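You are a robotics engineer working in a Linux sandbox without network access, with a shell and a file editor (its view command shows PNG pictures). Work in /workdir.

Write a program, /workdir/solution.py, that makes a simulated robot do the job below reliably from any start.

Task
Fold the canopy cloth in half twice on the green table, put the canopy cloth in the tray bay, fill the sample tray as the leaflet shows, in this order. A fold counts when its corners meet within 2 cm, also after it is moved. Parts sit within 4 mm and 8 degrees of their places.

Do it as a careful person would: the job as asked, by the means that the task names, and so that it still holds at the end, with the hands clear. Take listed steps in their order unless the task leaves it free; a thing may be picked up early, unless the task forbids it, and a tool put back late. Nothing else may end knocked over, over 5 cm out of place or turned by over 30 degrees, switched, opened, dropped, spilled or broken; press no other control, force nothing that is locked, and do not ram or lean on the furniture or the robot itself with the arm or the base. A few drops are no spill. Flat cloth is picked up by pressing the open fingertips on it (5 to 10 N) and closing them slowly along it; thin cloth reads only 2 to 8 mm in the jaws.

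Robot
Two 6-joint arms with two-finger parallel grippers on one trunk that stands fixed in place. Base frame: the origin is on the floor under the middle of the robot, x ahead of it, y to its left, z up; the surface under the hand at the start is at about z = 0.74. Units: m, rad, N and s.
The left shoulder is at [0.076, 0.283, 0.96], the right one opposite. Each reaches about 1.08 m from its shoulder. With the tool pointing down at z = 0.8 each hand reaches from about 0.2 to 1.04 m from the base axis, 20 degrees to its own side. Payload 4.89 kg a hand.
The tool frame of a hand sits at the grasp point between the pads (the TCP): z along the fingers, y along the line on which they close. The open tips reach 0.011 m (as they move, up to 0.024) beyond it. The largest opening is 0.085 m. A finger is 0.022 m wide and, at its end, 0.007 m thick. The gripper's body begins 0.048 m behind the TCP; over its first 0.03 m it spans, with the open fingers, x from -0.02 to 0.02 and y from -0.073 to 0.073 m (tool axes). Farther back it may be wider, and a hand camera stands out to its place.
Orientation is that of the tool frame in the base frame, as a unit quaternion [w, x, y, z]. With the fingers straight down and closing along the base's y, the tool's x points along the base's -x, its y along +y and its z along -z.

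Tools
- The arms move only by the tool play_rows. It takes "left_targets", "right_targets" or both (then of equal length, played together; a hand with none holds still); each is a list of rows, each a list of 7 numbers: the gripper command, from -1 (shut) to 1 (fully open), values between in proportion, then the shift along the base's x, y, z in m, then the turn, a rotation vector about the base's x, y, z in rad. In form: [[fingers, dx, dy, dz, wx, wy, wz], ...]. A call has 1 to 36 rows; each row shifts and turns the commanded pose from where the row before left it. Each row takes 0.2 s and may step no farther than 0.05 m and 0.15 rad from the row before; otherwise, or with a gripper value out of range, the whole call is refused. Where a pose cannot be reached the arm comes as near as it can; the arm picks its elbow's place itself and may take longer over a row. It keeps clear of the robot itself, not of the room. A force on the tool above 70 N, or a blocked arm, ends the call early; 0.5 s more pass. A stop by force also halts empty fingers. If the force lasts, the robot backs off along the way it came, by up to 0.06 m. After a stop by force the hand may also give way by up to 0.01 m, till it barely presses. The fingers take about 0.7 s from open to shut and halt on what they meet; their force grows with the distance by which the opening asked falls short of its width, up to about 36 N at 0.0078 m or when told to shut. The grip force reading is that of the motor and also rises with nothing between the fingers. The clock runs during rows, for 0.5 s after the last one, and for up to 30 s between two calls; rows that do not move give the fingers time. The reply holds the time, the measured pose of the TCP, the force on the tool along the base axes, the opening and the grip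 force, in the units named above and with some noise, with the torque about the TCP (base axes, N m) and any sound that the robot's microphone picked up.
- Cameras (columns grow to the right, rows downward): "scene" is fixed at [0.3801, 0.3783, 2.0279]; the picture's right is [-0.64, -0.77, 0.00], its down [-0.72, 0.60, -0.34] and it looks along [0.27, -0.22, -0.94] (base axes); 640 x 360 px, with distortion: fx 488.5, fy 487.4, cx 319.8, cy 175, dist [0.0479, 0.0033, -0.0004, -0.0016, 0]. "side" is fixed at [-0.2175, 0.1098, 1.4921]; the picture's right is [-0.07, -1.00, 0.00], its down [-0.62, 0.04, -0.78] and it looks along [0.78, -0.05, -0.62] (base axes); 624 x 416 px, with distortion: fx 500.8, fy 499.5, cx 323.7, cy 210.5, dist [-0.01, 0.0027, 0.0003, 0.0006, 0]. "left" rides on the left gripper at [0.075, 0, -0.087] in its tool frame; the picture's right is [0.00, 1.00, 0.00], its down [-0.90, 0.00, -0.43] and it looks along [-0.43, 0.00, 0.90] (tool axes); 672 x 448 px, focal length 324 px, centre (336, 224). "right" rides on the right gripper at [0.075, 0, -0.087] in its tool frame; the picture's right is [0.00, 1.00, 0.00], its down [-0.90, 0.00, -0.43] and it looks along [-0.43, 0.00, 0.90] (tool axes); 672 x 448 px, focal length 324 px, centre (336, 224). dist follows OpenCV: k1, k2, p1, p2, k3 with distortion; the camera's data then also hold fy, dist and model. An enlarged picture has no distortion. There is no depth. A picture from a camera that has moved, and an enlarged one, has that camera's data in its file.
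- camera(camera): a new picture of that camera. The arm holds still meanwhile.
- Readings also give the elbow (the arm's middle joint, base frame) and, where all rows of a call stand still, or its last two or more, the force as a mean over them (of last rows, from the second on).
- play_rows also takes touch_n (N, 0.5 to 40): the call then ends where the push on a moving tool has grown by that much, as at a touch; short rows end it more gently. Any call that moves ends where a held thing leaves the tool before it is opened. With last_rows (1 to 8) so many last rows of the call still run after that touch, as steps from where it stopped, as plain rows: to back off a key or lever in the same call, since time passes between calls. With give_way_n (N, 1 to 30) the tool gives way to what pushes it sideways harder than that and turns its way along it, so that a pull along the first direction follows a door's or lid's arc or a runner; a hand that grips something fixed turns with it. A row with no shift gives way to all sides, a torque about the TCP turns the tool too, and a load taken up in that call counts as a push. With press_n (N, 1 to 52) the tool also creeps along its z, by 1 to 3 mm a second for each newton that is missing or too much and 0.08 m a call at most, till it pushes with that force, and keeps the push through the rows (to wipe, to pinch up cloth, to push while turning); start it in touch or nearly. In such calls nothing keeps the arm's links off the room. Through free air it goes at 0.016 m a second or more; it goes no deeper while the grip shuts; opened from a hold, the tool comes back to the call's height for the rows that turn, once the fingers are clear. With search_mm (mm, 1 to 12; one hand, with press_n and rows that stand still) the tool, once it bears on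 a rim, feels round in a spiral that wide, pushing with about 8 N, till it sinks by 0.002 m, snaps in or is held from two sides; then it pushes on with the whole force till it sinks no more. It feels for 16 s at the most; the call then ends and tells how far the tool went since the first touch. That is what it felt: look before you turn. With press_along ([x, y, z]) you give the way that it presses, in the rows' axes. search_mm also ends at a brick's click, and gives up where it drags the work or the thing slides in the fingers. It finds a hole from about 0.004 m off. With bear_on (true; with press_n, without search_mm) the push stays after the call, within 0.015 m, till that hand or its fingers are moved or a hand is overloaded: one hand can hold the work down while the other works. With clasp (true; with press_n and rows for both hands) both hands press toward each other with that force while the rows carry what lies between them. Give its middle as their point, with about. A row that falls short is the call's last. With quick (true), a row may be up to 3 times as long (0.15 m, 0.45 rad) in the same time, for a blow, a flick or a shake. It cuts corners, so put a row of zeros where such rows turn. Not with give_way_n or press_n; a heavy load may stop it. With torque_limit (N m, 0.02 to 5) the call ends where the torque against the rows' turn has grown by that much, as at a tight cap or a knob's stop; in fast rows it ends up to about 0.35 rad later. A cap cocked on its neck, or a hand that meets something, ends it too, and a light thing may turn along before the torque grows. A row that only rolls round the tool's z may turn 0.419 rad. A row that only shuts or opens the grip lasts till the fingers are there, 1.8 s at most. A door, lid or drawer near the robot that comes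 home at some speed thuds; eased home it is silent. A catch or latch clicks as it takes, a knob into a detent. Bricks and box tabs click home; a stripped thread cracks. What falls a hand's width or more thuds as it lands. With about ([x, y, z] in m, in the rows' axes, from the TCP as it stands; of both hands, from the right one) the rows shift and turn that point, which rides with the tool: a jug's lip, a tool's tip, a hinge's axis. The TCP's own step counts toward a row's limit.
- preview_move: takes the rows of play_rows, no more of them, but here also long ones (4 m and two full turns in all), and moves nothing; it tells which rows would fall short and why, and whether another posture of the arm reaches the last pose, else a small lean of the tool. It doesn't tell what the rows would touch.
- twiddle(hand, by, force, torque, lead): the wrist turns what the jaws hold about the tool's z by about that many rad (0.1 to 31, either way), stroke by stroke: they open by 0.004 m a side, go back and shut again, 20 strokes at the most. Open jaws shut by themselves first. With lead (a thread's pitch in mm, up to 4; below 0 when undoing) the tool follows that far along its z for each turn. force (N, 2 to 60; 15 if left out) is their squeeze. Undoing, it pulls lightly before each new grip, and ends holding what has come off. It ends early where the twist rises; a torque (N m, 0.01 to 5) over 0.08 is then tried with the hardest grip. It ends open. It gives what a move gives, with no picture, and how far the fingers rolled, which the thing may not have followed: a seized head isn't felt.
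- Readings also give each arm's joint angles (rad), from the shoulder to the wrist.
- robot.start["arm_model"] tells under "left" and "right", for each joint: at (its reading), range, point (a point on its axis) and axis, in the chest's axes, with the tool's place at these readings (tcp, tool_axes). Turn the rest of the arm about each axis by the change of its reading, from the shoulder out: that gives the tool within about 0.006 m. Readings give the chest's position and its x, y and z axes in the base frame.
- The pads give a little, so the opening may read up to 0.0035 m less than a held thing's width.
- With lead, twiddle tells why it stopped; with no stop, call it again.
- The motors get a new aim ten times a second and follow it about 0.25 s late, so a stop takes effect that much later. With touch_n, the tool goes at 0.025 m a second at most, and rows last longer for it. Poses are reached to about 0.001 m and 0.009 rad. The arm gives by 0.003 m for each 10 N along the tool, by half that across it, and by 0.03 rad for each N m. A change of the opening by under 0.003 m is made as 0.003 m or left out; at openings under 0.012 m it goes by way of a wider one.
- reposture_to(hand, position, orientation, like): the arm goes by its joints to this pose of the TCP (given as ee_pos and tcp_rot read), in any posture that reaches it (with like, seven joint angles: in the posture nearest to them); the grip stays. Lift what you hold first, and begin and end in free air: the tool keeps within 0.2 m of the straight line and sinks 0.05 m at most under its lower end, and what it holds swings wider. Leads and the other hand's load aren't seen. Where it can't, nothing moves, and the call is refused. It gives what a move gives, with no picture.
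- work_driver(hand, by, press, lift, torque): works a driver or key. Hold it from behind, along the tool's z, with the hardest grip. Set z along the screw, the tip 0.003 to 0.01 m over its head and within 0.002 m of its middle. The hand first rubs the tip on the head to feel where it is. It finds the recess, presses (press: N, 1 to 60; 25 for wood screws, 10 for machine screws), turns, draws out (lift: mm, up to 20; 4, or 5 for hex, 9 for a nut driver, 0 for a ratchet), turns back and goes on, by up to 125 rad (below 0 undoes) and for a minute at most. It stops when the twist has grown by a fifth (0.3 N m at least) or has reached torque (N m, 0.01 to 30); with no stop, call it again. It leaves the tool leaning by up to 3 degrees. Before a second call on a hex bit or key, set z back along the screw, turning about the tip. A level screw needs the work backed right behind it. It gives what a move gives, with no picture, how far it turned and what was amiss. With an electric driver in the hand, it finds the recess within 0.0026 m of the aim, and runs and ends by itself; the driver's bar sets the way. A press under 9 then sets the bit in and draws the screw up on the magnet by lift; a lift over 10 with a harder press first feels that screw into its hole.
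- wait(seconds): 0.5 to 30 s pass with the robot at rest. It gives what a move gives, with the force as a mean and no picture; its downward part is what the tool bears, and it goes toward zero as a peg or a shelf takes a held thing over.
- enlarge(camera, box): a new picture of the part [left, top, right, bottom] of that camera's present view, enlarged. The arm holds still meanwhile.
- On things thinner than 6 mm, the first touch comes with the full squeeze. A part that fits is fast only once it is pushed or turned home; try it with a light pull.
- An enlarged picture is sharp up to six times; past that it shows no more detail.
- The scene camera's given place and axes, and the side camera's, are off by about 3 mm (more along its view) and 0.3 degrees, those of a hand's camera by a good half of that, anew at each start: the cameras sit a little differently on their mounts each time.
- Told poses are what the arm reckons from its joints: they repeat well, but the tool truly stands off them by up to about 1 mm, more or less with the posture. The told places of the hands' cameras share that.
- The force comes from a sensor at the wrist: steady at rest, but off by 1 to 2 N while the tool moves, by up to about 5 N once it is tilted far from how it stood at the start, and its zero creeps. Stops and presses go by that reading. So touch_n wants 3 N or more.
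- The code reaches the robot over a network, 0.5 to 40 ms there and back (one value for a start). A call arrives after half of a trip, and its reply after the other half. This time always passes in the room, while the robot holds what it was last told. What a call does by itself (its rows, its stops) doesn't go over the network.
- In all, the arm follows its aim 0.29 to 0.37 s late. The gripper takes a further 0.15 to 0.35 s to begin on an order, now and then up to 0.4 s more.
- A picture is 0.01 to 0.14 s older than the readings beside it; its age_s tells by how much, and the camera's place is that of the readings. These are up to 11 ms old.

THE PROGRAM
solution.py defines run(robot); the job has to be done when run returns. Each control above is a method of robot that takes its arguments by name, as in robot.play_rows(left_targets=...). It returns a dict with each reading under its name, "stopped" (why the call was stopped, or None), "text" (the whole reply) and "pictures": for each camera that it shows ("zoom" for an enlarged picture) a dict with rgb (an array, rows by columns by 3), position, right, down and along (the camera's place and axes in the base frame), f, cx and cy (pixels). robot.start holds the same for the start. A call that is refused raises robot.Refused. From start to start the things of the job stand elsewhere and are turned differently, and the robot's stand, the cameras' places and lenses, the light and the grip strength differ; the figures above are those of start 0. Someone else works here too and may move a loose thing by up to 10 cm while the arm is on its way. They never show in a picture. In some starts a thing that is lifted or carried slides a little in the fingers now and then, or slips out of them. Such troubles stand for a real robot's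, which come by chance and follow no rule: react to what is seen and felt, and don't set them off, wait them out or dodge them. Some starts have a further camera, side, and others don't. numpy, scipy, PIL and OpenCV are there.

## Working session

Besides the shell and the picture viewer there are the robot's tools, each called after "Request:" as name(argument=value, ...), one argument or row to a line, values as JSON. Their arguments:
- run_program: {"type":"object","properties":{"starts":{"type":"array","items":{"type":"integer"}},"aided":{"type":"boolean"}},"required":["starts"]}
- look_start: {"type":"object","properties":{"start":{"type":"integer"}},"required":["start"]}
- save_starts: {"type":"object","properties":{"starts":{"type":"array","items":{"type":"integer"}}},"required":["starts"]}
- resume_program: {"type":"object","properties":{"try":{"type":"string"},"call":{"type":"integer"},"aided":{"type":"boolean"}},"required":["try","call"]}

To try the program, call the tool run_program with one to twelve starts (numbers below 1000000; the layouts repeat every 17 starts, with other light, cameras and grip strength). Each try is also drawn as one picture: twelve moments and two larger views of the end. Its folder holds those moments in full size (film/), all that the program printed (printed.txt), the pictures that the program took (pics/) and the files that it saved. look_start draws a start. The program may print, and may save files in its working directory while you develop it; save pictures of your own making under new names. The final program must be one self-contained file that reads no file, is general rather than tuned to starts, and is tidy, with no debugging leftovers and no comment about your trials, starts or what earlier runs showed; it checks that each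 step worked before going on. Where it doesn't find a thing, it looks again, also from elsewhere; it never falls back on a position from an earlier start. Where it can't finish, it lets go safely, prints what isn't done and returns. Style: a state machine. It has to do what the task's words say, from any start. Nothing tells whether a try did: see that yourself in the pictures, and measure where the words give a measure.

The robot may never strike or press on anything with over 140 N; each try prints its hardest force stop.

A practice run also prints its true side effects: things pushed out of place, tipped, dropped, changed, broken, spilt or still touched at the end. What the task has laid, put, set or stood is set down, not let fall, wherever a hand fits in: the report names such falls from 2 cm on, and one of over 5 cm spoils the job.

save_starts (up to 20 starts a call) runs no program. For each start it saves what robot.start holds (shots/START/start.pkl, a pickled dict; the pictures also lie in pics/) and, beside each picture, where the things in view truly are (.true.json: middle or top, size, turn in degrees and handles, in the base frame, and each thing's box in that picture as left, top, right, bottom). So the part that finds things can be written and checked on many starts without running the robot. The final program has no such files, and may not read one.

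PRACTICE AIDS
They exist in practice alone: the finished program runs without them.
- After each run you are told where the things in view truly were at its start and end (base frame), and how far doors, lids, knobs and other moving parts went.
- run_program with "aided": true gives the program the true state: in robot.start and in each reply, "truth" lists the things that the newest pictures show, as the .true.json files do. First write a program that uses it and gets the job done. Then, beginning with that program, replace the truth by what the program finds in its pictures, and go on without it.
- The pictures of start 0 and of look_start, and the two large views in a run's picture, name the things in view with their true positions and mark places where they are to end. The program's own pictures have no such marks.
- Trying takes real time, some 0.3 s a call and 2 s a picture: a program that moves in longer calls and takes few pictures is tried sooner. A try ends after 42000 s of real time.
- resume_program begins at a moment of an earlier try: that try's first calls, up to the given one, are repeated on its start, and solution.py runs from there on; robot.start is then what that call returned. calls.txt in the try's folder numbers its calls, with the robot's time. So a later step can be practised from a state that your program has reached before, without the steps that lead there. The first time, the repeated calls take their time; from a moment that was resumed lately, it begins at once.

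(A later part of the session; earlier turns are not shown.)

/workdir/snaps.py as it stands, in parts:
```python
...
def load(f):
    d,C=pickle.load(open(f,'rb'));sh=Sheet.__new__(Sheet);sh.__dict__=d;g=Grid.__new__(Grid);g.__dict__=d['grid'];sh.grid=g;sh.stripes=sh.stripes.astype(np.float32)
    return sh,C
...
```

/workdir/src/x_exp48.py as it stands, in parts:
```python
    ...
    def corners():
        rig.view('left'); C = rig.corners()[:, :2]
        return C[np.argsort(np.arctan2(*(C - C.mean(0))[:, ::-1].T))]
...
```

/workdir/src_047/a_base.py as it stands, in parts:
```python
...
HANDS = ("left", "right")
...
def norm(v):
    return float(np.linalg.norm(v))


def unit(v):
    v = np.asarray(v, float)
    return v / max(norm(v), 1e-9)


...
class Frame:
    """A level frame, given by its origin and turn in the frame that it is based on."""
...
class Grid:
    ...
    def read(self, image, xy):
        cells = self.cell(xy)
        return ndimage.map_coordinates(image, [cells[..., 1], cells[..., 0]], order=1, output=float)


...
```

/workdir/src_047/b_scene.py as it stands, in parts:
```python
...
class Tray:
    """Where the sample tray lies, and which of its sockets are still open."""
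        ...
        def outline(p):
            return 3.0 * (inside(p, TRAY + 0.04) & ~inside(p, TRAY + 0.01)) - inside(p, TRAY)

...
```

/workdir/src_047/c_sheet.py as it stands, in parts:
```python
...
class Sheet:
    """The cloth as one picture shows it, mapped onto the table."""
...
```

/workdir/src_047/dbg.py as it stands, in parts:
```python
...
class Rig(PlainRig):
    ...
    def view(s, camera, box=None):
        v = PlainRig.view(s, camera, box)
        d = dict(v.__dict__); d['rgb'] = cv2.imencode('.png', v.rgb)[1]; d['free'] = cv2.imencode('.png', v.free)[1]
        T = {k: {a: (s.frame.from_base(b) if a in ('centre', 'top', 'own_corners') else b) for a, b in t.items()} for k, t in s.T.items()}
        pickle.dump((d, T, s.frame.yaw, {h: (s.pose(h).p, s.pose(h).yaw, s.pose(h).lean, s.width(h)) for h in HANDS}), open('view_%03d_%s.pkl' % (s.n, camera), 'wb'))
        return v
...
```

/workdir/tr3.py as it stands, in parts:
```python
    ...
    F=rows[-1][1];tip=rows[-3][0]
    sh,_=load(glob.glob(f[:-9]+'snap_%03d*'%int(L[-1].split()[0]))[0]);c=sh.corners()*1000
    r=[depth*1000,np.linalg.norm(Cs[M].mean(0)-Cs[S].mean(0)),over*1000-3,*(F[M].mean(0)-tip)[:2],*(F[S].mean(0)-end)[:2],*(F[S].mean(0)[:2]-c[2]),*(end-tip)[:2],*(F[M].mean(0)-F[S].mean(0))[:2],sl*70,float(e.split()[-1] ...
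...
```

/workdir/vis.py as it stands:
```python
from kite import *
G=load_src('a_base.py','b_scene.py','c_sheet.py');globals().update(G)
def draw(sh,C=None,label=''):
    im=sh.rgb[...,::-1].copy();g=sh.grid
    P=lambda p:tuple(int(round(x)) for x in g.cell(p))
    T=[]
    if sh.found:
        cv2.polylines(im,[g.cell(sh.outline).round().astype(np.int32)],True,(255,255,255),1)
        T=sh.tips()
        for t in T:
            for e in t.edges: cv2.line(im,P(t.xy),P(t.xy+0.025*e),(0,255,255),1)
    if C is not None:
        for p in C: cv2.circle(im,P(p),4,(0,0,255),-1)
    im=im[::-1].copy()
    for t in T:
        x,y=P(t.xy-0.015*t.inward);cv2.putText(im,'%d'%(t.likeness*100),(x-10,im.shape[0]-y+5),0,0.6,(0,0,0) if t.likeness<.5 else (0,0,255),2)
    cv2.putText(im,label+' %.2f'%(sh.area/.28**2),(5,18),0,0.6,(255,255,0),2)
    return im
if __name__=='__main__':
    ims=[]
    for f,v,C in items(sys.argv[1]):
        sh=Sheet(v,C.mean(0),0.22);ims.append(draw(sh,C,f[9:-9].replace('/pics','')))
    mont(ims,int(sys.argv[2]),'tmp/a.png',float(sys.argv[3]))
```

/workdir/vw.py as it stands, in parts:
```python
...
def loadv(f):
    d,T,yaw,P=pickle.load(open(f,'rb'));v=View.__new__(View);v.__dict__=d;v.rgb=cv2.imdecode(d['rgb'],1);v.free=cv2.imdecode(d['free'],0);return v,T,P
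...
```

```bash
cd /workdir; cat > tr4.py <<'E'
import sys,re,ast,glob,numpy as np
g=lambda l:np.array(ast.literal_eval(l[l.index('[['):l.index(']]')+2]))
R=[]
for f in sorted(f for a in sys.argv[1:] for f in glob.glob('runs/%s/notes.txt'%a)):
    T=open(f).read()
    if 'STATE fold_again' not in T: continue
    pre=[l for l in T.rsplit('STATE fold_once',1)[0].split('\n') if 'SNAP' in l][-1];F=g(pre);o=np.argsort(np.arctan2(*(F-F.mean(0))[:,1::-1].T))
    fl=np.zeros(4);fl[o]=[float(x) for x in pre.split('flaws [')[1].strip(' ]').split()];K=np.zeros(4,int);K[o]=range(4)
    a,b=T.rsplit('STATE fold_again',1);C=g([l for l in a.split('\n') if 'SNAP' in l][-1]);oo=np.argsort(C[:,1])
    st=g([l for l in a.split('\n') if 'SNAP' in l and 'inspect_strip' in l][-1])
    top=set(np.argsort(F[:,1])[:2] if f[5:8]>='043' else np.argsort(F[:,1])[2:])
    S=sorted(oo[2:],key=lambda k:k in top);M=sorted(oo[:2],key=lambda k:k not in top);I=S+M
    P=g([l for l in b.split('\n') if 'SNAP' in l][0])[I];D=P-P[0]
    R.append((P[3,2],f[5:8]+' '+f[14:17]+' k%s flatz %s flaw %s stripz %s edgez %s | pk z %s M2-M1 %s max %d'%(K[I],*['%2d %2d %2d %2d'%tuple(v) for v in (F[I,2],fl[I],st[I,2])],'%3d %3d'%tuple(C[M,2]),'%2d %2d %2d %2d'%tuple(P[:,2]),(P[3]-P[2])[:2],np.linalg.norm(P[:,None]-P,axis=-1).max())))
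for r in sorted(R): print(r[1])
E
python tr4.py '042*' '043*' '047*'
```

```text
042 512 k[0 3 2 1] flatz  7  6  2  1 flaw  2  1  4  1 stripz  1  7  3  1 edgez  -3  -5 | pk z  1  3  1  4 M2-M1 [ 1 -4] max 10
043 626 k[2 1 0 3] flatz  1  1  7  1 flaw  6  3  1  4 stripz  1  1  9  1 edgez  -2  -9 | pk z  1  1  1  6 M2-M1 [ 0 -8] max 12
047 722 k[2 1 0 3] flatz  1 18  5  1 flaw  3 10  6  4 stripz  7 13  8  3 edgez   2  -3 | pk z  5  1  6  6 M2-M1 [  2 -13] max 36
047 725 k[2 1 0 3] flatz  7  4 18  1 flaw  1  1  9  6 stripz -3  9 37 23 edgez  24   6 | pk z  1  2  1  6 M2-M1 [ 4 -8] max 10
043 614 k[2 1 0 3] flatz  9  1  1  6 flaw  1  1  2  2 stripz  1  1  2  1 edgez  -9 -15 | pk z  1  1  3  7 M2-M1 [ 1 -5] max 10
047 727 k[2 1 0 3] flatz  2 12 10  1 flaw  2  4  2  7 stripz  1 11 29 14 edgez  18   9 | pk z  1  2  2  7 M2-M1 [-4 -5] max 8
047 728 k[2 1 0 3] flatz  1  1  8  2 flaw  4  3  1  3 stripz  1  2  9  1 edgez   0 -10 | pk z  1  2  2  7 M2-M1 [-2 -2] max 7
043 616 k[2 1 0 3] flatz  3  4  1  1 flaw  4  3  1  3 stripz  1  6  2  1 edgez  -7 -10 | pk z  1  3  4  8 M2-M1 [-3 -3] max 9
043 613 k[2 1 0 3] flatz  1  1  2  1 flaw  4  3  3  4 stripz  0  1  5  2 edgez  -1 -10 | pk z  1  1  9 10 M2-M1 [-1  7] max 15
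047 721 k[2 1 0 3] flatz  4  2  1  1 flaw  1  5  6  4 stripz  1  1  1  2 edgez -13 -11 | pk z  1  3 13 10 M2-M1 [ 10 -14] max 22
042 521 k[0 3 2 1] flatz 10  1  1  1 flaw  6  5  2  2 stripz  1  1  2  1 edgez -10 -11 | pk z  1  1 10 11 M2-M1 [-1 -3] max 12
043 619 k[2 1 0 3] flatz  1  1  4  1 flaw  5  2  8  5 stripz  1  1 10  3 edgez  -1 -15 | pk z  1  1  5 11 M2-M1 [ 0 -2] max 10
042 513 k[0 3 2 1] flatz  3  2  1  4 flaw  4  2  4  3 stripz  7  6  6  1 edgez  -1  -8 | pk z  4  4  8 12 M2-M1 [ 1 -5] max 17
047 723 k[2 1 0 3] flatz  1  1  9  1 flaw  3  2  8  3 stripz  1  2 16  3 edgez   9 -14 | pk z  1  2  2 12 M2-M1 [7 2] max 12
042 518 k[0 3 2 1] flatz  6 14  5  2 flaw  3  2  3  7 stripz  1 13 19  9 edgez  11   2 | pk z  1  6  6 13 M2-M1 [-13   0] max 19
043 627 k[2 1 0 3] flatz  1  5  1  1 flaw  9  7  4  2 stripz  7 11  2  1 edgez  -7 -10 | pk z  5  8 12 13 M2-M1 [1 4] max 18
047 714 k[2 1 0 3] flatz 11  1 18  1 flaw  7  2  4  3 stripz  1  7 19  1 edgez  10  -8 | pk z  1  4  6 13 M2-M1 [ 3 -7] max 12
047 717 k[2 1 0 3] flatz  6  1 14  1 flaw  5  3  3  4 stripz  0  0  9 -5 edgez   6  -4 | pk z  1  2  1 13 M2-M1 [-1 -8] max 14
043 621 k[2 1 0 3] flatz  3  1  9  1 flaw  2  3  7  4 stripz  1  2 11  1 edgez   4  -7 | pk z  1  1  3 14 M2-M1 [ 10 -12] max 21
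047 730 k[2 1 0 3] flatz  1  2 12  1 flaw  5  1  6  3 stripz  1  2 19  5 edgez  12  -7 | pk z  1  2  4 14 M2-M1 [ 1 -6] max 16
042 511 k[0 3 2 1] flatz  1  1  2  9 flaw  1  4  2  4 stripz  1  2  2  1 edgez   0  -6 | pk z  1  1  7 15 M2-M1 [-8  4] max 19
043 612 k[2 1 0 3] flatz  1  1  1  4 flaw  4  3  1  6 stripz  1  1  3  1 edgez  -7 -19 | pk z  1  1  6 15 M2-M1 [-11  -2] max 24
042 526 k[0 3 2 1] flatz 11  1  1  2 flaw  8  5  4  3 stripz  1 10  1  1 edgez  -2  -3 | pk z  1 11 16 18 M2-M1 [ 2 -8] max 22
047 719 k[2 1 0 3] flatz  7  8  1  1 flaw  5  3  6  3 stripz  1 10  1  1 edgez -18 -16 | pk z  1 10 21 18 M2-M1 [ 2 -7] max 22
042 514 k[0 3 2 1] flatz  1  3  6  4 flaw  1  2  3  3 stripz  4  6 12  5 edgez   7 -13 | pk z  3  4  5 19 M2-M1 [-6  8] max 21
042 516 k[0 3 2 1] flatz  5  1  1  5 flaw  6  4  3  3 stripz  1  2  1  1 edgez  -5  -2 | pk z  1  2  6 20 M2-M1 [  0 -14] max 23
043 624 k[2 1 0 3] flatz  4  1  5 13 flaw  4  4  3  5 stripz  1  3 11  1 edgez   5 -20 | pk z  1  1  1 20 M2-M1 [-6  8] max 29
042 517 k[0 3 2 1] flatz 10  1  1  1 flaw  6  4  4  2 stripz  1  1  1  1 edgez   0  -7 | pk z  1  3 12 24 M2-M1 [-22 -13] max 35
043 617 k[2 1 0 3] flatz  7  1  1  8 flaw  4  8  5  3 stripz -1 -2  2 -1 edgez  -8 -21 | pk z  2  1 12 25 M2-M1 [  5 -13] max 25
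043 622 k[2 1 0 3] flatz  1  4  1 10 flaw  3  1  2  2 stripz  1  5  7  3 edgez  -8 -16 | pk z  1  1 13 26 M2-M1 [  0 -14] max 27
047 720 k[2 1 0 3] flatz  1  5  1 10 flaw  4  1  3  4 stripz  7  8 11  1 edgez  -3 -18 | pk z  2  3  4 28 M2-M1 [ -9 -17] max 30
042 515 k[0 3 2 1] flatz 12  1  1 12 flaw 10  6  4  8 stripz  1 12  5  0 edgez   3  -1 | pk z  1 13 19 31 M2-M1 [ -4 -22] max 36
042 523 k[0 3 2 1] flatz 15  2  1  9 flaw  9 10  3  1 stripz  0  5  1  1 edgez  -7 -13 | pk z  0  6 29 31 M2-M1 [-1  3] max 31
042 510 k[0 3 2 1] flatz 13  1  3  8 flaw  5  5  2  8 stripz  1  8  9  6 edgez  -7 -22 | pk z  1  7 11 32 M2-M1 [-13 -20] max 35
```

```bash
cd /workdir; cat vw.py; cat snaps.py | head -30; grep -n -A12 "STATE fold_once" runs/047_start720/notes.txt | cut -c1-200 | head -30; ls runs/047_start720 | tr '\n' ' ' | cut -c1-1500
```

```text
# vw.py cols scale file... : crops of saved views around the cloth, truth corners numbered
from vis import *
def loadv(f):
    d,T,yaw,P=pickle.load(open(f,'rb'));v=View.__new__(View);v.__dict__=d;v.rgb=cv2.imdecode(d['rgb'],1);v.free=cv2.imdecode(d['free'],0);return v,T,P
if __name__=='__main__':
    ims=[]
    for f in sys.argv[3:]:
        v,T,P=loadv(f);im=v.rgb[...,::-1].copy()
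        if 'canopy cloth' in T and 'own_corners' in T['canopy cloth']:
            for k,p in enumerate(v.pixel(T['canopy cloth']['own_corners'])):
                p=tuple(int(x) for x in p);cv2.circle(im,p,3,(0,0,255),1);cv2.putText(im,str(k),(p[0]+5,p[1]),0,0.5,(0,255,255),1)
        cv2.putText(im,f.split('runs/')[-1][:-4],(5,18),0,0.55,(255,255,0),1);ims.append(im)
    mont(ims,int(sys.argv[1]),'tmp/a.png',float(sys.argv[2]))
from vis import *
def load(f):
    d,C=pickle.load(open(f,'rb'));sh=Sheet.__new__(Sheet);sh.__dict__=d;g=Grid.__new__(Grid);g.__dict__=d['grid'];sh.grid=g;sh.stripes=sh.stripes.astype(np.float32)
    return sh,C
if __name__=='__main__':
    os.system('rm -f tmp/a.png')
    cols=int(sys.argv[3]);ims=[]
    for run in sorted(glob.glob('runs/'+sys.argv[1])):
        fs=sorted(f for t in sys.argv[2].split(',') for f in glob.glob(run+'/snap_*'+t+'*.pkl'))
        if len(sys.argv)>5: fs=eval('fs['+sys.argv[5]+']')
        for f in fs:
            sh,C=load(f);im=draw(sh,C,run.split('start')[-1]+' '+f.split('snap_')[-1][:-4]);ims.append(cv2.resize(im,(500,500)))
        while len(ims)%cols and len(sys.argv)<=6: ims.append(np.zeros((500,500,3),np.uint8))
    mont(ims,cols,'tmp/a.png',float(sys.argv[4]))
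318:258 516 STATE fold_once 
319-258 516 LAY left [array([ 0.  , -0.55]), array([ 0. , -0.7]), array([ 0.004, -0.76 ]), array([ 0.013, -0.641])]
320-258 516 LAY right [array([ 0.  , -0.55]), array([-0.03 , -0.626]), array([-0.1  , -0.539]), array([-0.151, -0.387])]
321-259 520 l [-222. -162.  141.] F[ 1. -0.  0.] w36.0 r [  26. -151.  139.] F[ 0.  0. -0.] w36.0 []
322-260 520 CENTRE [-0.2  4.8  0. ] lean [0. 0.] [[-247, -22, 10], [28, -6, 1], [41, -290, 5], [-238, -300, 1]] top11 pairs[276, 278, 397]
323-261 520 CENTRE [-0.1  3.   0. ] lean [0. 0.] [[-247, -22, 10], [28, -6, 1], [41, -290, 5], [-238, -300, 1]] top11 pairs[276, 278, 397]
324-262 522 l [-221. -158.   14.] F[ 1. -0.  0.] w36.0 r [  26. -147.   14.] F[ 1.  0. -0.] w36.0 []
325-263 524 l [-221. -158.    2.] F[1. 1. 2.] w36.0 ['touch_n']
326-264 525 r [  26. -148.    2.] F[0. 0. 0.] w36.0 ['touch_n']
327-265 527 l [-221. -157.    2.] F[ 1. -1.  8.] w12.0 r [  25. -147.    2.] F[ 0. -1.  8.] w12.0 ['press_n', 'press_along']
328-266 529 l [-221. -158.    2.] F[1. 0. 2.] w1.6 r [  26. -148.    2.] F[1. 0. 3.] w1.6 []
329-267 530 l [-221. -158.   21.] F[1. 1. 0.] w1.6 r [  26. -148.   20.] F[ 1.  0. -1.] w1.6 []
330-269 530 PINCHED [[-245, -35, 13], [29, -20, 1], [42, -274, 5], [-238, -285, 1]] top31 pairs[250, 254, 376]
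calls.txt end.txt film film.png notes.txt pics printed.txt snap_023_calibrate-inspect_flat.pkl snap_029_spread-inspect_flat.pkl snap_035_spread-inspect_flat.pkl snap_044_spread-inspect_flat.pkl snap_063_spread-inspect_flat.pkl snap_069_spread-inspect_flat.pkl snap_091_spread-inspect_flat.pkl snap_097_smooth-inspect_flat.pkl snap_103_smooth-inspect_flat.pkl snap_117_smooth-inspect_flat.pkl snap_123_smooth-inspect_flat.pkl snap_129_smooth-inspect_flat.pkl snap_136_smooth-inspect_flat.pkl snap_150_smooth-inspect_flat.pkl snap_160_smooth-inspect_flat.pkl snap_167_smooth-inspect_flat.pkl snap_174_smooth-inspect_flat.pkl snap_179_smooth-inspect_flat.pkl snap_197_inspect_flat-turn_over.pkl snap_219_spread-inspect_flat.pkl snap_225_smooth-inspect_flat.pkl snap_231_smooth-inspect_flat.pkl snap_241_smooth-inspect_flat.pkl snap_248_smooth-inspect_flat.pkl snap_258_square_up-inspect_flat.pkl snap_276_fold_once-inspect_strip.pkl snap_284_bring_to_edge-inspect_edge.pkl snap_306_fold_again-inspect_packet.pkl snap_315_bring_to_edge-inspect_edge.pkl snap_323_bend_corners-inspect_edge.pkl snap_329_bring_to_edge-inspect_edge.pkl snap_349_stow-inspect_bay.pkl snap_360_stow-inspect_bay.pkl solution.py view_003_left.pkl view_004_left.pkl view_006_left.pkl view_008_left.pkl view_010_left.pkl view_012_left.pkl view_015_right.pkl view_017_right.pkl view_019_right.pkl view_021_right.pkl view_023_left.pkl view_029_left.pkl view_035_left.pkl view_044_left.pkl view_063_left.pkl view_069_left.pkl view_091
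```

```bash
cd /workdir; cat src/b_scene.py
```

```text
# ---------------------------------------------------------------- seeing the table and the tray

TABLE_HEIGHT = 0.74
TABLE = np.array([1.2, 0.68])
FRONT = -TABLE[1] / 2
TRAY = np.array([0.212, 0.37])
RIM, PLATE, FLOOR = 0.024, 0.018, 0.005
BAY = np.array([0.0, 0.092])
BAY_SIZE = np.array([0.2, 0.174])
SOCKETS = [(np.array([x, y]), width / 2)
           for y, widths in ((-0.023, (0.041, 0.041)), (-0.083, (0.031, 0.0364)), (-0.143, (0.02, 0.025)))
           for x, width in zip((-0.075, -0.025, 0.025, 0.075), widths + widths[::-1])]


def log_colours(rgb, blur=0.0):
    rgb = rgb.astype(np.float32)
    return np.log((cv2.GaussianBlur(rgb, (0, 0), blur) if blur else rgb) + 4)


def greenness(rgb):
    """About 1 on the table's own colour, 0 on anything else."""
    red, green, blue = log_colours(rgb, 0.7).transpose(2, 0, 1)
    excess = green - np.maximum(red, blue)
    level = np.median(excess[excess > 0.1]) if (excess > 0.1).any() else 1.0
    return np.clip(excess / level, 0, 1).astype(np.float32)


def brightness(rgb):
    return np.sqrt(rgb.astype(np.float32).mean(-1) / 255)


def locate(grid, layers, reach, yaws):
    """Where, and how turned, stencils fit best on maps; layers are (map, stencil). Gives (score, xy, yaw)."""
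    reach = round(reach / grid.step) * grid.step
    points = Grid([-reach] * 2, [reach] * 2, grid.step).points()[..., :2]
    best = (-np.inf, None, 0.0)
    for yaw in yaws:
        score = 0
        for image, stencil in layers:
            weights = stencil(turned(points, -yaw)).astype(np.float32)
            score = score + cv2.filter2D(image.astype(np.float32), -1, weights / np.abs(weights).sum(),
                                         borderType=cv2.BORDER_CONSTANT)
        _, top, _, cell = cv2.minMaxLoc(score)
        if top > best[0]:
            best = (top, grid.place(cell), yaw)
    return best


class Edges:
    """Points on the edges of a thing, in its own frame, with normals toward the brighter side."""

    def __init__(self, points, normals):
        self.points, self.normals = np.array(points), np.array(normals)

    @staticmethod
    def line(start, end, z, count):
        """A straight edge that is brighter on its left."""
        normal = at(left_of(unit(np.subtract(end, start))), 0)
        return Edges(np.linspace(at(start, z), at(end, z), count), [normal] * count)

    @staticmethod
    def ring(centre, radius, z, count=24):
        normals = np.array([at(toward(angle), 0) for angle in np.arange(count) * 2 * np.pi / count])
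        return Edges(at(centre, z) + radius * normals, normals)

    @staticmethod
    def joined(pieces):
        return Edges(np.vstack([e.points for e in pieces]), np.vstack([e.normals for e in pieces]))

    def find(self, view, image, frame, reach, least):
        """The edges that the picture shows within reach of where the frame has them, with their pixels."""
        steps = np.linspace(-reach, reach, 41)
        probes = frame.to_base(self.points[:, None] + steps[:, None] * self.normals[:, None])
        pixel_step = np.median(np.linalg.norm(np.diff(view.pixel(probes), axis=1), axis=-1))
        blur = max(1.0, 1.0 / pixel_step)
        slope = ndimage.gaussian_filter1d(view.sample(probes, image), blur, axis=1, order=1, mode="nearest")
        if image.ndim == 3:
            slope = np.linalg.norm(slope, axis=-1)
        rows, peak = np.arange(len(slope)), slope[:, 1:-1].argmax(1) + 1
        before, top, after = (slope[rows, peak + k] for k in (-1, 0, 1))
        good = view.shows(probes).all(1) & (top * blur * 2.5 > least) & (top > np.maximum(before, after))
        shift = np.clip((after - before) / np.maximum(2 * (2 * top - before - after), 1e-9), -1, 1)
        spots = self.points + (steps[peak] + shift * (steps[1] - steps[0]))[:, None] * self.normals
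        return Edges(self.points[good], self.normals[good]), view.pixel(frame.to_base(spots[good]))

    def misfit(self, view, pixels, frame):
        heights = frame.origin[2] + self.points[:, 2:]
        return ((frame.from_base(view.ground(pixels, heights)) - self.points) * self.normals).sum(1)


def align(frame, view, layers, reaches, tolerance, turning=True):
    """Fits the frame to edges; layers are (edges, image, least step). Gives it with the number that fit."""
    misfit, free = np.array([]), np.array([1, 1, turning])
    for reach in reaches:
        found = [edges.find(view, image, frame, reach, least) for edges, image, least in layers]
        edges, pixels = Edges.joined([e for e, _ in found]), np.vstack([p for _, p in found])
        if len(pixels) < 10:
            return frame, 0
        fit = optimize.least_squares(
            lambda v: np.append(edges.misfit(view, pixels, frame.nudged(*v * free)), 0.02 * v * [1, 1, 0.1]),
            np.zeros(3), loss="cauchy", f_scale=max(tolerance / 2, reach / 8))
        frame, misfit = frame.nudged(*fit.x * free), fit.fun[:-3]
    return frame, int((np.abs(misfit) < tolerance).sum())


def find_table(views):
    """The frame at the middle of the table's top, y away from the robot, or None."""
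    grid = Grid([-0.4, -1.2], [2.0, 1.2], 0.008)
    points = grid.points(TABLE_HEIGHT)
    evidence = sum(view.shows(points) * np.where(view.sample(points, greenness(view.rgb)) > 0.5, 1.0, -0.4)
                   for view in views)
    layers = [(evidence, lambda p: inside(p, TABLE))]
    _, _, yaw = locate(grid, layers, 0.7, np.radians(np.arange(0, 180, 3)))
    score, xy, yaw = locate(grid, layers, 0.7, yaw + np.radians(np.arange(-2, 2.1, 0.5)))
    if score < 0.15:
        return None
    return Frame(at(xy, TABLE_HEIGHT), wrap(yaw + np.pi * (xy @ left_of(toward(yaw)) < 0)))


def table_error(view):
    """How the table's edges lie off the view's frame, or None if too little of them is seen."""
    x, y = TABLE / 2
    corners = [(-x, y), (-x, -y), (x, -y), (x, y)]
    edges = Edges.joined([Edges.line(a, b, 0.0, int(norm(np.subtract(a, b)) * 100)) for a, b in zip(corners, corners[1:])])
    hidden_side = ((view.eye - edges.points) * edges.normals).sum(1) > -0.02
    edges = Edges(edges.points[hidden_side], edges.normals[hidden_side])
    frame, count = align(Frame([0, 0, 0], 0), view, [(edges, greenness(view.rgb), 0.3)], (0.025, 0.01), 0.002)
    return frame if count >= 25 else None


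def front_edge(view, x):
    """The y of the table's front edge at x, as a view from over the table shows it, or None."""
    edges = Edges.line((x - 0.2, FRONT), (x + 0.2, FRONT), 0.0, 60)
    frame, count = align(Frame([0, 0, 0], 0), view, [(edges, greenness(view.rgb), 0.3)], (0.018, 0.006), 0.0015)
    return float(frame.to_base([x, FRONT, 0.0])[1]) if count >= 15 else None


class Leaflet(Block):
    """The leaflet: a board that leans back from its foot. The frame is at the middle of that foot."""

    WIDTH, DEPTH, HEIGHT, SLANT = 0.42, 0.195, 0.267, 0.55

    def __init__(self, frame):
        super().__init__(frame.to_base([0, self.DEPTH / 2, 0]), (self.WIDTH, self.DEPTH), self.HEIGHT, frame.yaw)
        self.frame = frame

    def points(self):
        side = [(0, 0), (self.SLANT * self.HEIGHT, self.HEIGHT), (self.DEPTH, 0)]
        return self.frame.to_base([(x, y, z) for x in (-self.WIDTH / 2, self.WIDTH / 2) for y, z in side])

    def gap(self, points):
        x, y, z = np.moveaxis(self.frame.from_base(points), -1, 0)
        aside = np.abs(x) - self.WIDTH / 2
        off = np.max([(self.SLANT * z - y) / np.hypot(1, self.SLANT), z - self.HEIGHT, y - self.DEPTH], 0)
        return np.hypot(np.maximum(aside, 0), np.maximum(off, 0)) + np.minimum(np.maximum(aside, off), 0)

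    @staticmethod
    def search(view):
        """The leaflet as this picture shows it, or None."""
        grid = Grid(-TABLE / 2, TABLE / 2, 0.004)
        points = grid.points()
        green = view.shows(points) * (2 * view.sample(points, greenness(view.rgb)) - 1)

        def foot(p):
            board = inside(p, (Leaflet.WIDTH, 0.04), (0, 0.02))
            return 3.0 * (inside(p, (Leaflet.WIDTH + 0.05, 0.056), (0, 0.012)) & ~board) - board

        _, xy, yaw = locate(grid, [(green, foot)], 0.26, np.radians(np.arange(-16, 17, 2)))
        x, z = Leaflet.WIDTH / 2, np.linspace(0.005, 0.11, 25)
        sides = [Edges(np.column_stack([np.full_like(z, side * x), Leaflet.SLANT * z, z]), [(side, 0, 0)] * len(z))
                 for side in (-1, 1)]
        edges = Edges.joined(sides + [Edges.line((x, 0), (-x, 0), 0.0, 40)])
        frame, count = align(Frame(at(xy, 0), yaw), view, [(edges, greenness(view.rgb), 0.3)], (0.015, 0.005), 0.002)
        return Leaflet(frame) if count >= 30 else None


class Tray:
    """Where the sample tray lies, and which of its sockets are still open."""

    def __init__(self):
        self.frame = None
        self.open = set(range(len(SOCKETS)))
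        self.table_colour = np.log([105.0, 140.0, 100.0])

    def place(self, xy, z=0.0):
        return self.frame.to_base(at(xy, z))

    def block(self):
        return Block(self.frame.origin, TRAY, RIM, self.frame.yaw)

    def plate_edges(self):
        label = [(-0.0483, -0.165), (-0.0483, -0.1768), (0.0483, -0.1768), (0.0483, -0.165)]
        return Edges.joined([Edges.ring(*SOCKETS[k], PLATE) for k in self.open]
                            + [Edges.line((0.09, 0.0034), (-0.09, 0.0034), PLATE, 36)]
                            + [Edges.line(a, b, PLATE, 8) for a, b in zip(label, label[1:] + label[:1])])

    def rim_edges(self, view):
        x, y = TRAY / 2
        sides = []
        for start, end in (((-x, 0.01 - y), (-x, y - 0.01)), ((x, y - 0.01), (x, 0.01 - y)),
                           ((x - 0.01, -y), (0.01 - x, -y))):
            side = Edges.line(start, end, 0.0, 16)
            if (self.frame.from_base(view.eye) - side.points[0]) @ side.normals[0] < 0:
                side.points[:, 2] = RIM - 0.001
            sides.append(side)
        return Edges.joined(sides)

    def search(self, view):
        """Looks for the tray all over the table, or near where it was if it has been seen before."""
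        grid = Grid(-TABLE / 2 - 0.03, TABLE / 2, 0.004)
        points = grid.points(PLATE)
        seen = view.shows(points)
        green = seen * (2 * view.sample(points, greenness(view.rgb)) - 1)
        light = view.sample(points, brightness(view.rgb))
        detail = seen * np.clip((light - cv2.GaussianBlur(light, (0, 0), 5)) / 0.06, -1, 1)

        def outline(p):
            return 3.0 * (inside(p, TRAY + 0.04) & ~inside(p, TRAY + 0.01)) - inside(p, TRAY)

        def plate(p):
            holes = sum(np.linalg.norm(p - SOCKETS[k][0], axis=-1) < SOCKETS[k][1] for k in self.open)
            return inside(p, (0.2, 0.18), (0, -0.085)) - 2.5 * holes - inside(p, (0.2, 0.03), (0, 0.02))

        known = self.frame
        yaws = known.yaw + np.radians(np.arange(-32, 33, 2)) if known else np.radians(np.arange(-180, 180, 4))
        _, xy, yaw = locate(grid, [(green, outline), (detail, plate)], 0.24, yaws)
        self.frame = Frame(at(xy, 0), yaw)
        if (not known or norm(self.frame.origin - known.origin) < 0.15) and self.follow(view, (0.01, 0.005, 0.003)):
            return True
        self.frame = known
        return False

    def follow(self, view, reaches, least=30):
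        """Refines the tray's place; False if the picture does not show it near where it was."""
        light, green = brightness(view.rgb), greenness(view.rgb)
        plate = self.plate_edges()
        frame, count = align(self.frame, view, [(plate, light, 0.04), (self.rim_edges(view), green, 0.3)], reaches, 0.001)
        if count < max(least, 0.45 * view.shows(frame.to_base(plate.points)).sum()):
            return False
        self.frame = frame
        return True

    def calibrate(self, views):
        """How the camera of these views truly sits on its mount, from how they show the sockets."""
        rings = Edges.joined([Edges.ring(*SOCKETS[k], PLATE) for k in self.open])
        found = [(view, *rings.find(view, brightness(view.rgb), self.frame, 0.003, 0.04))
                 for view in views if self.follow(view, (0.008, 0.004))]
        if len(found) < 3:
            return np.zeros(6)
        spread = np.array([0.002] * 3 + [0.004] * 3 + [0.02, 0.02, 0.05, 0.001])

        def misfit(v):
            frame = self.frame.nudged(*v[6:])
            return np.concatenate([edges.misfit(view.remounted(v[:6]), pixels, frame) / 0.0015
                                   for view, edges, pixels in found] + [v / spread])

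        fit = optimize.least_squares(misfit, np.zeros(10), x_scale=spread, loss="soft_l1")
        self.frame = self.frame.nudged(*fit.x[6:9])
        return fit.x[:6]
```

```bash
cd /workdir; cat vis.py | head -30; cat > t40.py <<'E'
from vw import *
import re,ast
from snaps import load
g=lambda l:np.array(ast.literal_eval(l[l.index('[['):l.index(']]')+2]))
tray=Tray();tray.frame=Frame([0.225,-0.118,0],0)
def cases(*pats):
  for f in sorted(f for a in pats for f in glob.glob('runs/%s/notes.txt'%a)):
    P=open(f).read().split('STATE fold_once')
    for a,b in zip(P,P[1:]):
        L=[l for l in b.split('STATE')[0].split('\n') if 'CENTRE' in l]
        if len(L)<2: continue
        n=[int(l.split()[0]) for l in L];d=f[:-9]
        V=[loadv(d+'view_%03d_%s.pkl'%(k,h))[0] for k,h in zip(n,HANDS)]
        s=[l for l in a.split('\n') if 'SNAP' in l][-1];sh,C=load(glob.glob(d+'snap_%03d*'%int(s.split()[0]))[0])
        C=C[np.argsort(np.arctan2(*(C-C.mean(0))[:,1::-1].T))]
        yield f[5:8]+' '+f[14:17],V,sh,C
def height(sh,k,V):
    c=sh.corners();out=unit(c[k]-c[k-2]);A=[];B=[]
    for v in V:
        s=Sheet(v,c[k]-0.03*out,0.08,tray,0.001)
        if not s.found: return np.nan
        e=s.outline@out;w=np.exp((e-e.max())/0.0007);tip=w@s.outline/w.sum()
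        A.append(tip);B.append((tip-v.eye[:2])/v.eye[2])
    d=B[0]-B[1]
    return (A[0]-A[1])@d/(d@d)+0.001
if __name__=='__main__':
    R=[]
    for name,V,sh,C in cases('042*','043*','047*'):
        z=np.array([height(sh,k,V) for k in range(4)])*1000;R.append(z-C[:,2]*1000)
        print(name,*['%5.1f/%4.1f'%p for p in zip(z,C[:,2]*1000)],(V[0].eye*1000).round(),(V[1].eye*1000).round())
    print(np.nanmedian(R,0),np.nanstd(R,0))
E
python t40.py
```

```text
from kite import *
G=load_src('a_base.py','b_scene.py','c_sheet.py');globals().update(G)
def draw(sh,C=None,label=''):
    im=sh.rgb[...,::-1].copy();g=sh.grid
    P=lambda p:tuple(int(round(x)) for x in g.cell(p))
    T=[]
    if sh.found:
        cv2.polylines(im,[g.cell(sh.outline).round().astype(np.int32)],True,(255,255,255),1)
        T=sh.tips()
        for t in T:
            for e in t.edges: cv2.line(im,P(t.xy),P(t.xy+0.025*e),(0,255,255),1)
    if C is not None:
        for p in C: cv2.circle(im,P(p),4,(0,0,255),-1)
    im=im[::-1].copy()
    for t in T:
        x,y=P(t.xy-0.015*t.inward);cv2.putText(im,'%d'%(t.likeness*100),(x-10,im.shape[0]-y+5),0,0.6,(0,0,0) if t.likeness<.5 else (0,0,255),2)
    cv2.putText(im,label+' %.2f'%(sh.area/.28**2),(5,18),0,0.6,(255,255,0),2)
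    return im
if __name__=='__main__':
    ims=[]
    for f,v,C in items(sys.argv[1]):
        sh=Sheet(v,C.mean(0),0.22);ims.append(draw(sh,C,f[9:-9].replace('/pics','')))
    mont(ims,int(sys.argv[2]),'tmp/a.png',float(sys.argv[3]))
042 510   nan/13.0   nan/ 8.0   nan/ 3.0   nan/ 1.0 [-260. -179.  250.] [ 163. -156.  231.]
042 511   nan/ 1.0   nan/ 9.0   nan/ 2.0   nan/ 1.0 [-255. -178.  249.] [ 168. -154.  232.]
042 512   nan/ 7.0   nan/ 1.0   nan/ 2.0   nan/ 6.0 [-273. -137.  250.] [ 121. -123.  246.]
042 513   nan/ 3.0   nan/ 4.0   nan/ 1.0   nan/ 2.0 [-289. -171.  253.] [ 135. -175.  218.]
042 514   nan/ 1.0   nan/ 4.0   nan/ 6.0   nan/ 3.0 [-273. -168.  250.] [ 126. -165.  247.]
042 515   9.4/12.0   nan/12.0   nan/ 1.0   0.7/ 1.0 [-261. -173.  251.] [ 172. -171.  207.]
042 516   nan/ 5.0   nan/ 5.0   nan/ 1.0   nan/ 1.0 [-283. -162.  252.] [ 113. -175.  248.]
042 517   nan/10.0   nan/ 1.0   nan/ 1.0   nan/ 1.0 [-253. -164.  253.] [ 169. -163.  232.]
042 518   nan/ 6.0   nan/ 2.0   nan/ 5.0   nan/14.0 [-255. -174.  252.] [ 167. -167.  231.]
042 521   nan/10.0   nan/ 1.0   nan/ 1.0   nan/ 1.0 [-304. -152.  251.] [  99. -189.  251.]
042 523   nan/15.0   nan/ 9.0   nan/ 1.0   nan/ 2.0 [-297. -161.  251.] [ 101. -160.  247.]
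042 526   nan/ 3.0   nan/ 1.0   nan/ 1.0   nan/ 9.0 [-278. -176.  252.] [ 148. -164.  222.]
042 526   nan/11.0   nan/ 2.0   nan/ 1.0   nan/ 1.0 [-274. -159.  251.] [ 152. -151.  222.]
043 612   nan/ 1.0   nan/ 1.0   nan/ 1.0   nan/ 4.0 [-276. -183.  251.] [ 148. -147.  222.]
043 613   nan/ 2.0   nan/ 1.0   nan/ 1.0   nan/ 1.0 [-249. -162.  251.] [ 164. -161.  231.]
043 614   nan/ 1.0   nan/ 1.0   nan/ 9.0   nan/ 6.0 [-274. -174.  251.] [ 123. -155.  252.]
043 616   nan/ 1.0   nan/ 4.0   nan/ 3.0   nan/ 1.0 [-278. -165.  251.] [ 125. -171.  248.]
043 617   2.9/ 1.0   nan/ 1.0   nan/ 6.0  12.6/12.0 [-248. -173.  250.] [ 174. -152.  205.]
043 617   6.1/ 1.0   nan/ 1.0   nan/ 7.0   8.4/ 8.0 [-250. -171.  250.] [ 174. -139.  205.]
043 619   nan/ 4.0   nan/ 1.0   nan/ 1.0   nan/ 1.0 [-288. -150.  256.] [ 129. -170.  215.]
043 621   nan/ 9.0   nan/ 1.0   nan/ 3.0   nan/ 1.0 [-257. -186.  249.] [ 160. -156.  226.]
043 622   nan/ 1.0   nan/ 4.0   nan/ 1.0   nan/10.0 [-311. -152.  250.] [  92. -155.  250.]
043 624   nan/ 5.0   nan/ 1.0   nan/ 4.0   nan/13.0 [-286. -154.  250.] [ 109. -166.  252.]
043 626   nan/ 7.0   nan/ 1.0   nan/ 1.0   nan/ 1.0 [-258. -151.  253.] [ 163. -143.  224.]
043 627   nan/ 1.0   nan/ 5.0   nan/ 1.0   nan/ 1.0 [-261. -173.  251.] [ 154. -126.  226.]
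047 714   nan/18.0   nan/ 1.0   nan/11.0   nan/ 1.0 [-251. -171.  253.] [ 163. -122.  226.]
047 717   nan/14.0   nan/ 1.0   nan/ 6.0   nan/ 1.0 [-259. -156.  250.] [ 155. -142.  222.]
047 719   1.9/ 1.0   nan/ 8.0   nan/ 7.0   1.3/ 1.0 [-253. -169.  254.] [ 176. -151.  201.]
047 720   nan/ 1.0   nan/ 5.0   nan/ 1.0   nan/10.0 [-298. -168.  251.] [  99. -147.  251.]
047 721   nan/ 1.0   nan/ 2.0   nan/ 4.0   nan/ 1.0 [-265. -169.  251.] [ 151. -148.  224.]
047 722   nan/ 5.0   nan/18.0   nan/ 1.0   nan/ 1.0 [-249. -166.  250.] [ 164. -181.  232.]
047 723   nan/ 9.0   nan/ 1.0   nan/ 1.0   nan/ 1.0 [-260. -173.  250.] [ 156. -164.  226.]
047 725   nan/18.0   nan/ 4.0   nan/ 7.0   nan/ 1.0 [-319. -164.  249.] [  85. -178.  249.]
047 727   nan/10.0   nan/12.0   nan/ 2.0   nan/ 1.0 [-264. -150.  254.] [ 132. -178.  251.]
047 728   nan/ 8.0   nan/ 1.0   nan/ 1.0   nan/ 2.0 [-273. -153.  252.] [ 150. -152.  223.]
047 730   nan/12.0   nan/ 2.0   nan/ 1.0   nan/ 1.0 [-276. -176.  251.] [ 147. -165.  221.]
[1.374   nan   nan 0.366] [2.748   nan   nan 0.321]/workdir/t40.py:31: RuntimeWarning: All-NaN slice encountered
  print(np.nanmedian(R,0),np.nanstd(R,0))
numpy/lib/_nanfunctions_impl.py:2015: RuntimeWarning: Degrees of freedom <= 0 for slice.
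  var = nanvar(a, axis=axis, dtype=dtype, out=out, ddof=ddof,
```

```bash
cd /workdir; python vw.py 2 0.8 runs/047_start720/view_260_left.pkl runs/047_start720/view_261_right.pkl $(ls runs/047_start721/view_*_right.pkl | sed -n 5p) runs/047_start720/view_258_left.pkl
```

```text
(no output)
```

View /workdir/tmp/a.png

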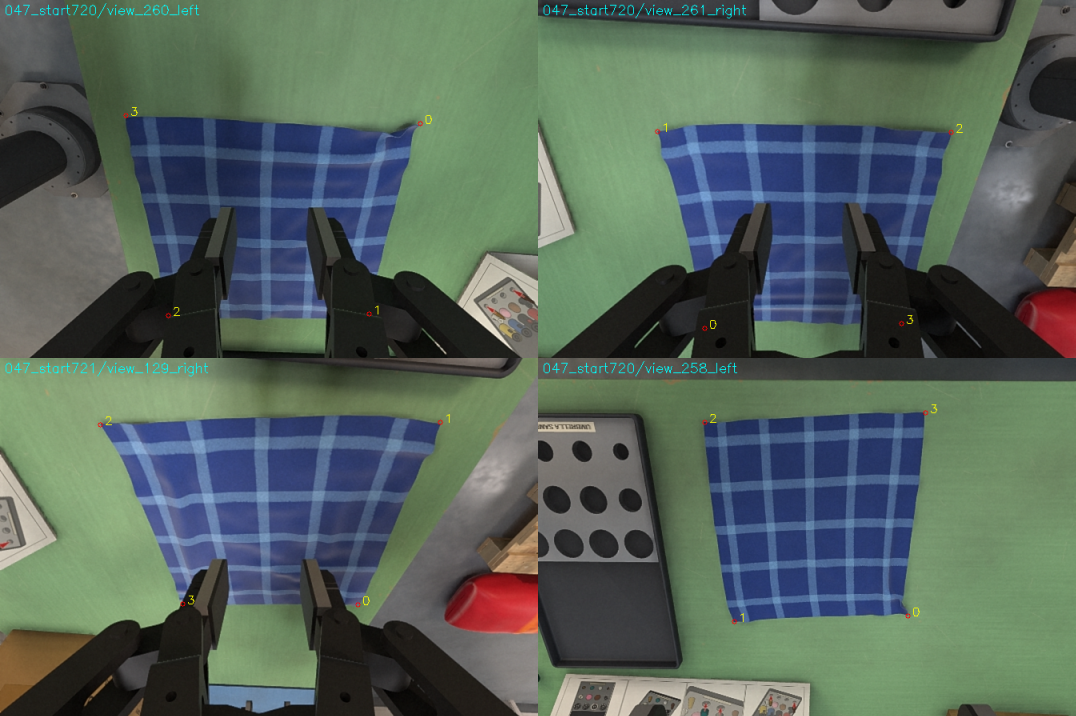

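```bash
cd /workdir; for r in 047_start715 043_start615; do cat runs/$r/printed.txt | cut -c1-2500; echo; done; for r in runs/04[237]_start*; do echo -n "${r:5:3} ${r:14:3} "; grep FRONT $r/notes.txt | awk '{printf "%.0f/%.0f ", $5*1000, $6*1000}'; grep "inspect_strip" $r/notes.txt | grep SNAP | tail -1 | sed 's/.*sides//; s/flaws//' | tr '\n' ' '; grep "STATE fold_once" $r/notes.txt | head -1 | awk '{print "t="$2}'; echo; done | grep .
```

```text
0.37 P2 0.43 s 0.48 s 0.50 P1 0.40 s 0.48 P2 0.32 s 0.32 P2 0.41 s 0.42 s 0.42 P1 0.54 s 0.59 P2 0.72 s 0.62 P2 0.89/5,5,5,57 s 0.72 miss 0.71 s 0.56 P2 0.37 s 0.37 s 0.37 P1 0.47 s 0.53 P2 0.79 s 0.59 P2 0.45 s 0.47 P2 0.87/6,6,46,10 TIMEOUT

0.36 s 0.38 P2 0.44 s 0.43 s 0.44 P1 0.32 s 0.32 P2 0.51 s 0.51 P2 0.52 P2 0.51 s 0.47 s 0.52 P2 0.43 s 0.43 s 0.43 P2 0.37 s 0.39 P2 0.74 s 0.61 P2 0.85/14,5,12,9 e0 0.87/5,5,10,10 e2 0.88/5,4,10,8 e3 0.88/5,4,10,9 r2 0.89/4,4,9,8 o2 0.89/5,5,9,8 o3 0.89/5,5,9,6 P2 0.98/6,4,12,6 e2 1.00/6,4,12,6 r2 1.00/6,3,10,6 b2 1.00/7,4,11,6 e0 1.01/2,4,11,6 o2 1.01/2,4,10,6 FLIP 0.63 [74,85,286] TIMEOUT

042 510 284/24 143/22  [282. 136. 286. 144.]   t=529
042 511 287/21 144/18  [286. 139. 288. 143.]   t=340
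042 512 282/20 142/15  [279. 138. 285. 141.]   t=230
042 513 284/23 143/20  [278. 141. 289. 140.]   t=380
042 514 284/19 141/17  [284. 140. 283. 140.]   t=244
042 515 288/21 144/19  [286. 139. 289. 142.]   t=706
042 516 281/20 140/20  [282. 140. 280. 141.]   t=406
042 517 285/23 140/21  [291. 122. 278. 143.]   t=330
042 518 286/23 143/20  [286. 133. 286. 143.]   t=562
042 521 282/21 144/21  [284. 141. 279. 140.]   t=386
042 523 283/19 144/18  [282. 136. 283. 142.]   t=843
042 526 283/23 142/19  [284. 141. 281. 140.]   t=444
043 612 287/22 140/18  [287. 140. 286. 140.]   t=608
043 613 286/21 141/20  [292. 142. 279. 140.]   t=460
043 614 284/19 145/17  [286. 143. 282. 141.]   t=188
043 615 
043 616 282/21 141/17  [283. 141. 282. 141.]   t=275
043 617 280/19 283/20 145/19  [284. 142. 283. 138.]   t=284
043 619 284/22 143/19  [282. 139. 285. 141.]   t=354
043 621 284/23 142/19  [288. 139. 280. 142.]   t=351
043 622 284/19 145/18  [283. 139. 285. 143.]   t=517
043 624 276/18 142/17  [274. 140. 279. 140.]   t=307
043 626 286/23 140/18  [291. 141. 281. 139.]   t=197
043 627 284/21 143/18  [287. 141. 282. 141.]   t=310
047 714 285/19 142/23  [288. 140. 282. 141.]   t=553
047 715 
047 717 285/21 144/23  [290. 128. 280. 143.]   t=653
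047 719 283/21 143/21  [283. 139. 282. 141.]   t=416
047 720 282/22 142/23  [283. 140. 281. 142.]   t=516
047 721 283/21 142/22  [283. 141. 282. 141.]   t=275
047 722 287/22 141/25  [293. 146. 281. 140.]   t=700
047 723 283/20 143/24  [284. 138. 281. 144.]   t=383
047 725 283/20 144/23  [277. 142. 289. 141.]   t=655
047 727 284/20 142/23  [290. 139. 279. 140.]   t=211
047 728 285/19 140/24  [286. 140. 283. 142.]   t=192
047 730 284/21 143/25  [287. 141. 281. 141.]   t=466
```

```bash
cd /workdir; grep -n -B2 -A45 "^class Folder" src_042/d_cloth.py | sed -n 1,90p; grep -n -A8 "def fold_once\|def inspect_strip" src_042/g_job.py
```

```text
464-
465-
466:class Folder(ClothHands):
467-    """Folds the cloth in half by lifting it at its middle line with both hands and laying it down on one side."""
468-
469-    INSET = 0.016
470-    YAWS = {"left": 0.0, "right": np.pi}
471-
472-    def grips(self, sheet, share=0.5):
473-        """Pinches just inside the left and right edges, at this share of the way from the near edge, or None."""
474-        a, b, c, d = sheet.corners()
475-        spots = {"left": a + share * (d - a), "right": b + share * (c - b)}
476-        line = spots["right"] - spots["left"]
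477-        poses = {hand: self.level(hand, xy - self.INSET * OUTWARD[hand] * unit(line), heading(line) + self.YAWS[hand])
478-                 for hand, xy in spots.items()}
479-        if abs(heading(line)) > 0.4 or not all(poses.values()):
480-            return None
481-        return {hand: Pinch(pose) for hand, pose in poses.items()}
482-
483-    def in_place(self, sheet):
484-        """Whether the flat cloth lies within reach, clear of the tray and of the table's front."""
485-        clear = self.tray.block().beside(sheet.outline).min() > 0.015 and sheet.outline[:, 1].min() > FRONT + 0.012
486-        return clear and abs(sheet.slant()) < 0.25 and bool(self.grips(sheet))
487-
488-    def centre(self, sheet):
489-        goal = np.array([self.right_edge() - 0.005 - SIDE / 2, -0.165])
490-        return self.slide("left", sheet, 0.075, [(goal + sheet.middle - sheet.corners().mean(0), -sheet.slant())])
491-
492-    def fold(self, sheet, share=0.5):
493-        """Turns this share of the cloth, from its near edge, under the rest; False if it was not lifted."""
494-        rig, grips = self.rig, self.grips(sheet, share)
495-        width = sheet.sides()[[0, 2]] @ [1 - share, share]
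496-        right = self.right_edge() - self.INSET
497-        xs = {"left": right - width + 2 * self.INSET + 0.003, "right": right}
498-        paths = {hand: self._lay_poses(hand, x, 2 * share) for hand, x in xs.items()}
499-        if not grips or not all(paths.values()):
500-            return False
501-        self.approach(grips)
502-        for hand, grip in grips.items():
503-            view = rig.view(hand)
504-            if not sheet.unmoved(view):
505-                return False
506-            if share == 0.5:
507-                grip.pose = self._centred(grip.pose, sheet, view)
508-        if not self.pinch(grips, together=True):
509-            return False
510-        rig.move({hand: [self.hover(hand, rig.pose(hand), share * SIDE + 0.015), path[0]] for hand, path in paths.items()}, speed=0.12)
511-        rig.move({hand: path[1:-1] for hand, path in paths.items()}, speed=0.09)
169:    def fold_once(self):
170-        if self.spent("fold", 8):
171-            return self.give_up("the cloth could not be folded")
172-        self.treated.clear()
173-        if not self.folder.fold(self.sheet):
174-            return self.inspect_flat
175-        self.spreader.forget()
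176-        self.cloth_place = np.array([self.folder.right_edge() - 0.14, -0.21])
177-        return self.inspect_strip
--
179:    def inspect_strip(self):
180-        if not self.see_cloth(0.45) or not self.sheet.measures(SIDE, SIDE / 2, 0.018):
181-            return self.inspect_flat
182-        self.scooper.choose_place(self.scooper.fold_place(), self.sheet.sides()[[0, 2]].mean())
183-        self.turn, self.at_edge = -np.pi / 2, self.fold_again
184-        return self.bring_to_edge
185-
186-    def bring_to_edge(self):
187-        if self.spent("edge", 16) or not self.scooper.swing(self.sheet, self.turn):
```

```bash
cd /workdir; sed -n 511,535p src_042/d_cloth.py; python snaps.py '047_start715' inspect_flat 8 0.5 ':32'
```

```text
        rig.move({hand: path[1:-1] for hand, path in paths.items()}, speed=0.09)
        rig.set_jaws({hand: 0.025 for hand in grips})
        rig.insist({hand: [path[-1], self.hover(hand, path[-1], 0.1)] for hand, path in paths.items()}, speed=0.12)
        return True

    def _lay_poses(self, hand, x, scale):
        """The hand's way along -y, tipping the ridge over as far as reach and room allow, or None."""
        rig, yaw = self.rig, self.YAWS[hand]
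        way = [(-0.02, 0.15, 0.2), (-0.03, 0.137, 0.2), (-0.13, 0.117, 0.4), (-0.18, 0.092, 0.55), (-0.225, 0.05, 0.7),
               (-0.27, 0.008, 0.8), (-0.305, 0.04, 0.8)]
        for most in np.arange(0.8, 0.05, -0.05):
            poses = [rig.tipped(hand, [x, y, scale * z], yaw, (0.0, min(lean, most)), most=0.55 * scale) for y, z, lean in way]
            if all(pose and rig.room(hand, pose, 0.025) > 0.002 for pose in poses):
                return poses
        return None

    def _centred(self, pose, sheet, view):
        """The pose shifted along its jaws onto the cloth's middle line, which runs just beside a stripe."""
        way, spot = left_of(toward(pose.yaw)), (pose.p + finger_length(PINCH) * pose.axes[:, 2])[:2]
        beside = np.sign(sheet.stripe_offset(sheet.corners().mean(0), way, 0.05)) * np.ptp(STRIPE_INSETS) / 2
        shift = Sheet(view, spot, 0.1, self.tray).stripe_offset(spot + beside * way, way)
        return pose.moved(at(np.clip(shift, -0.01, 0.01) * way, 0))


class Scooper(ClothHands):
```

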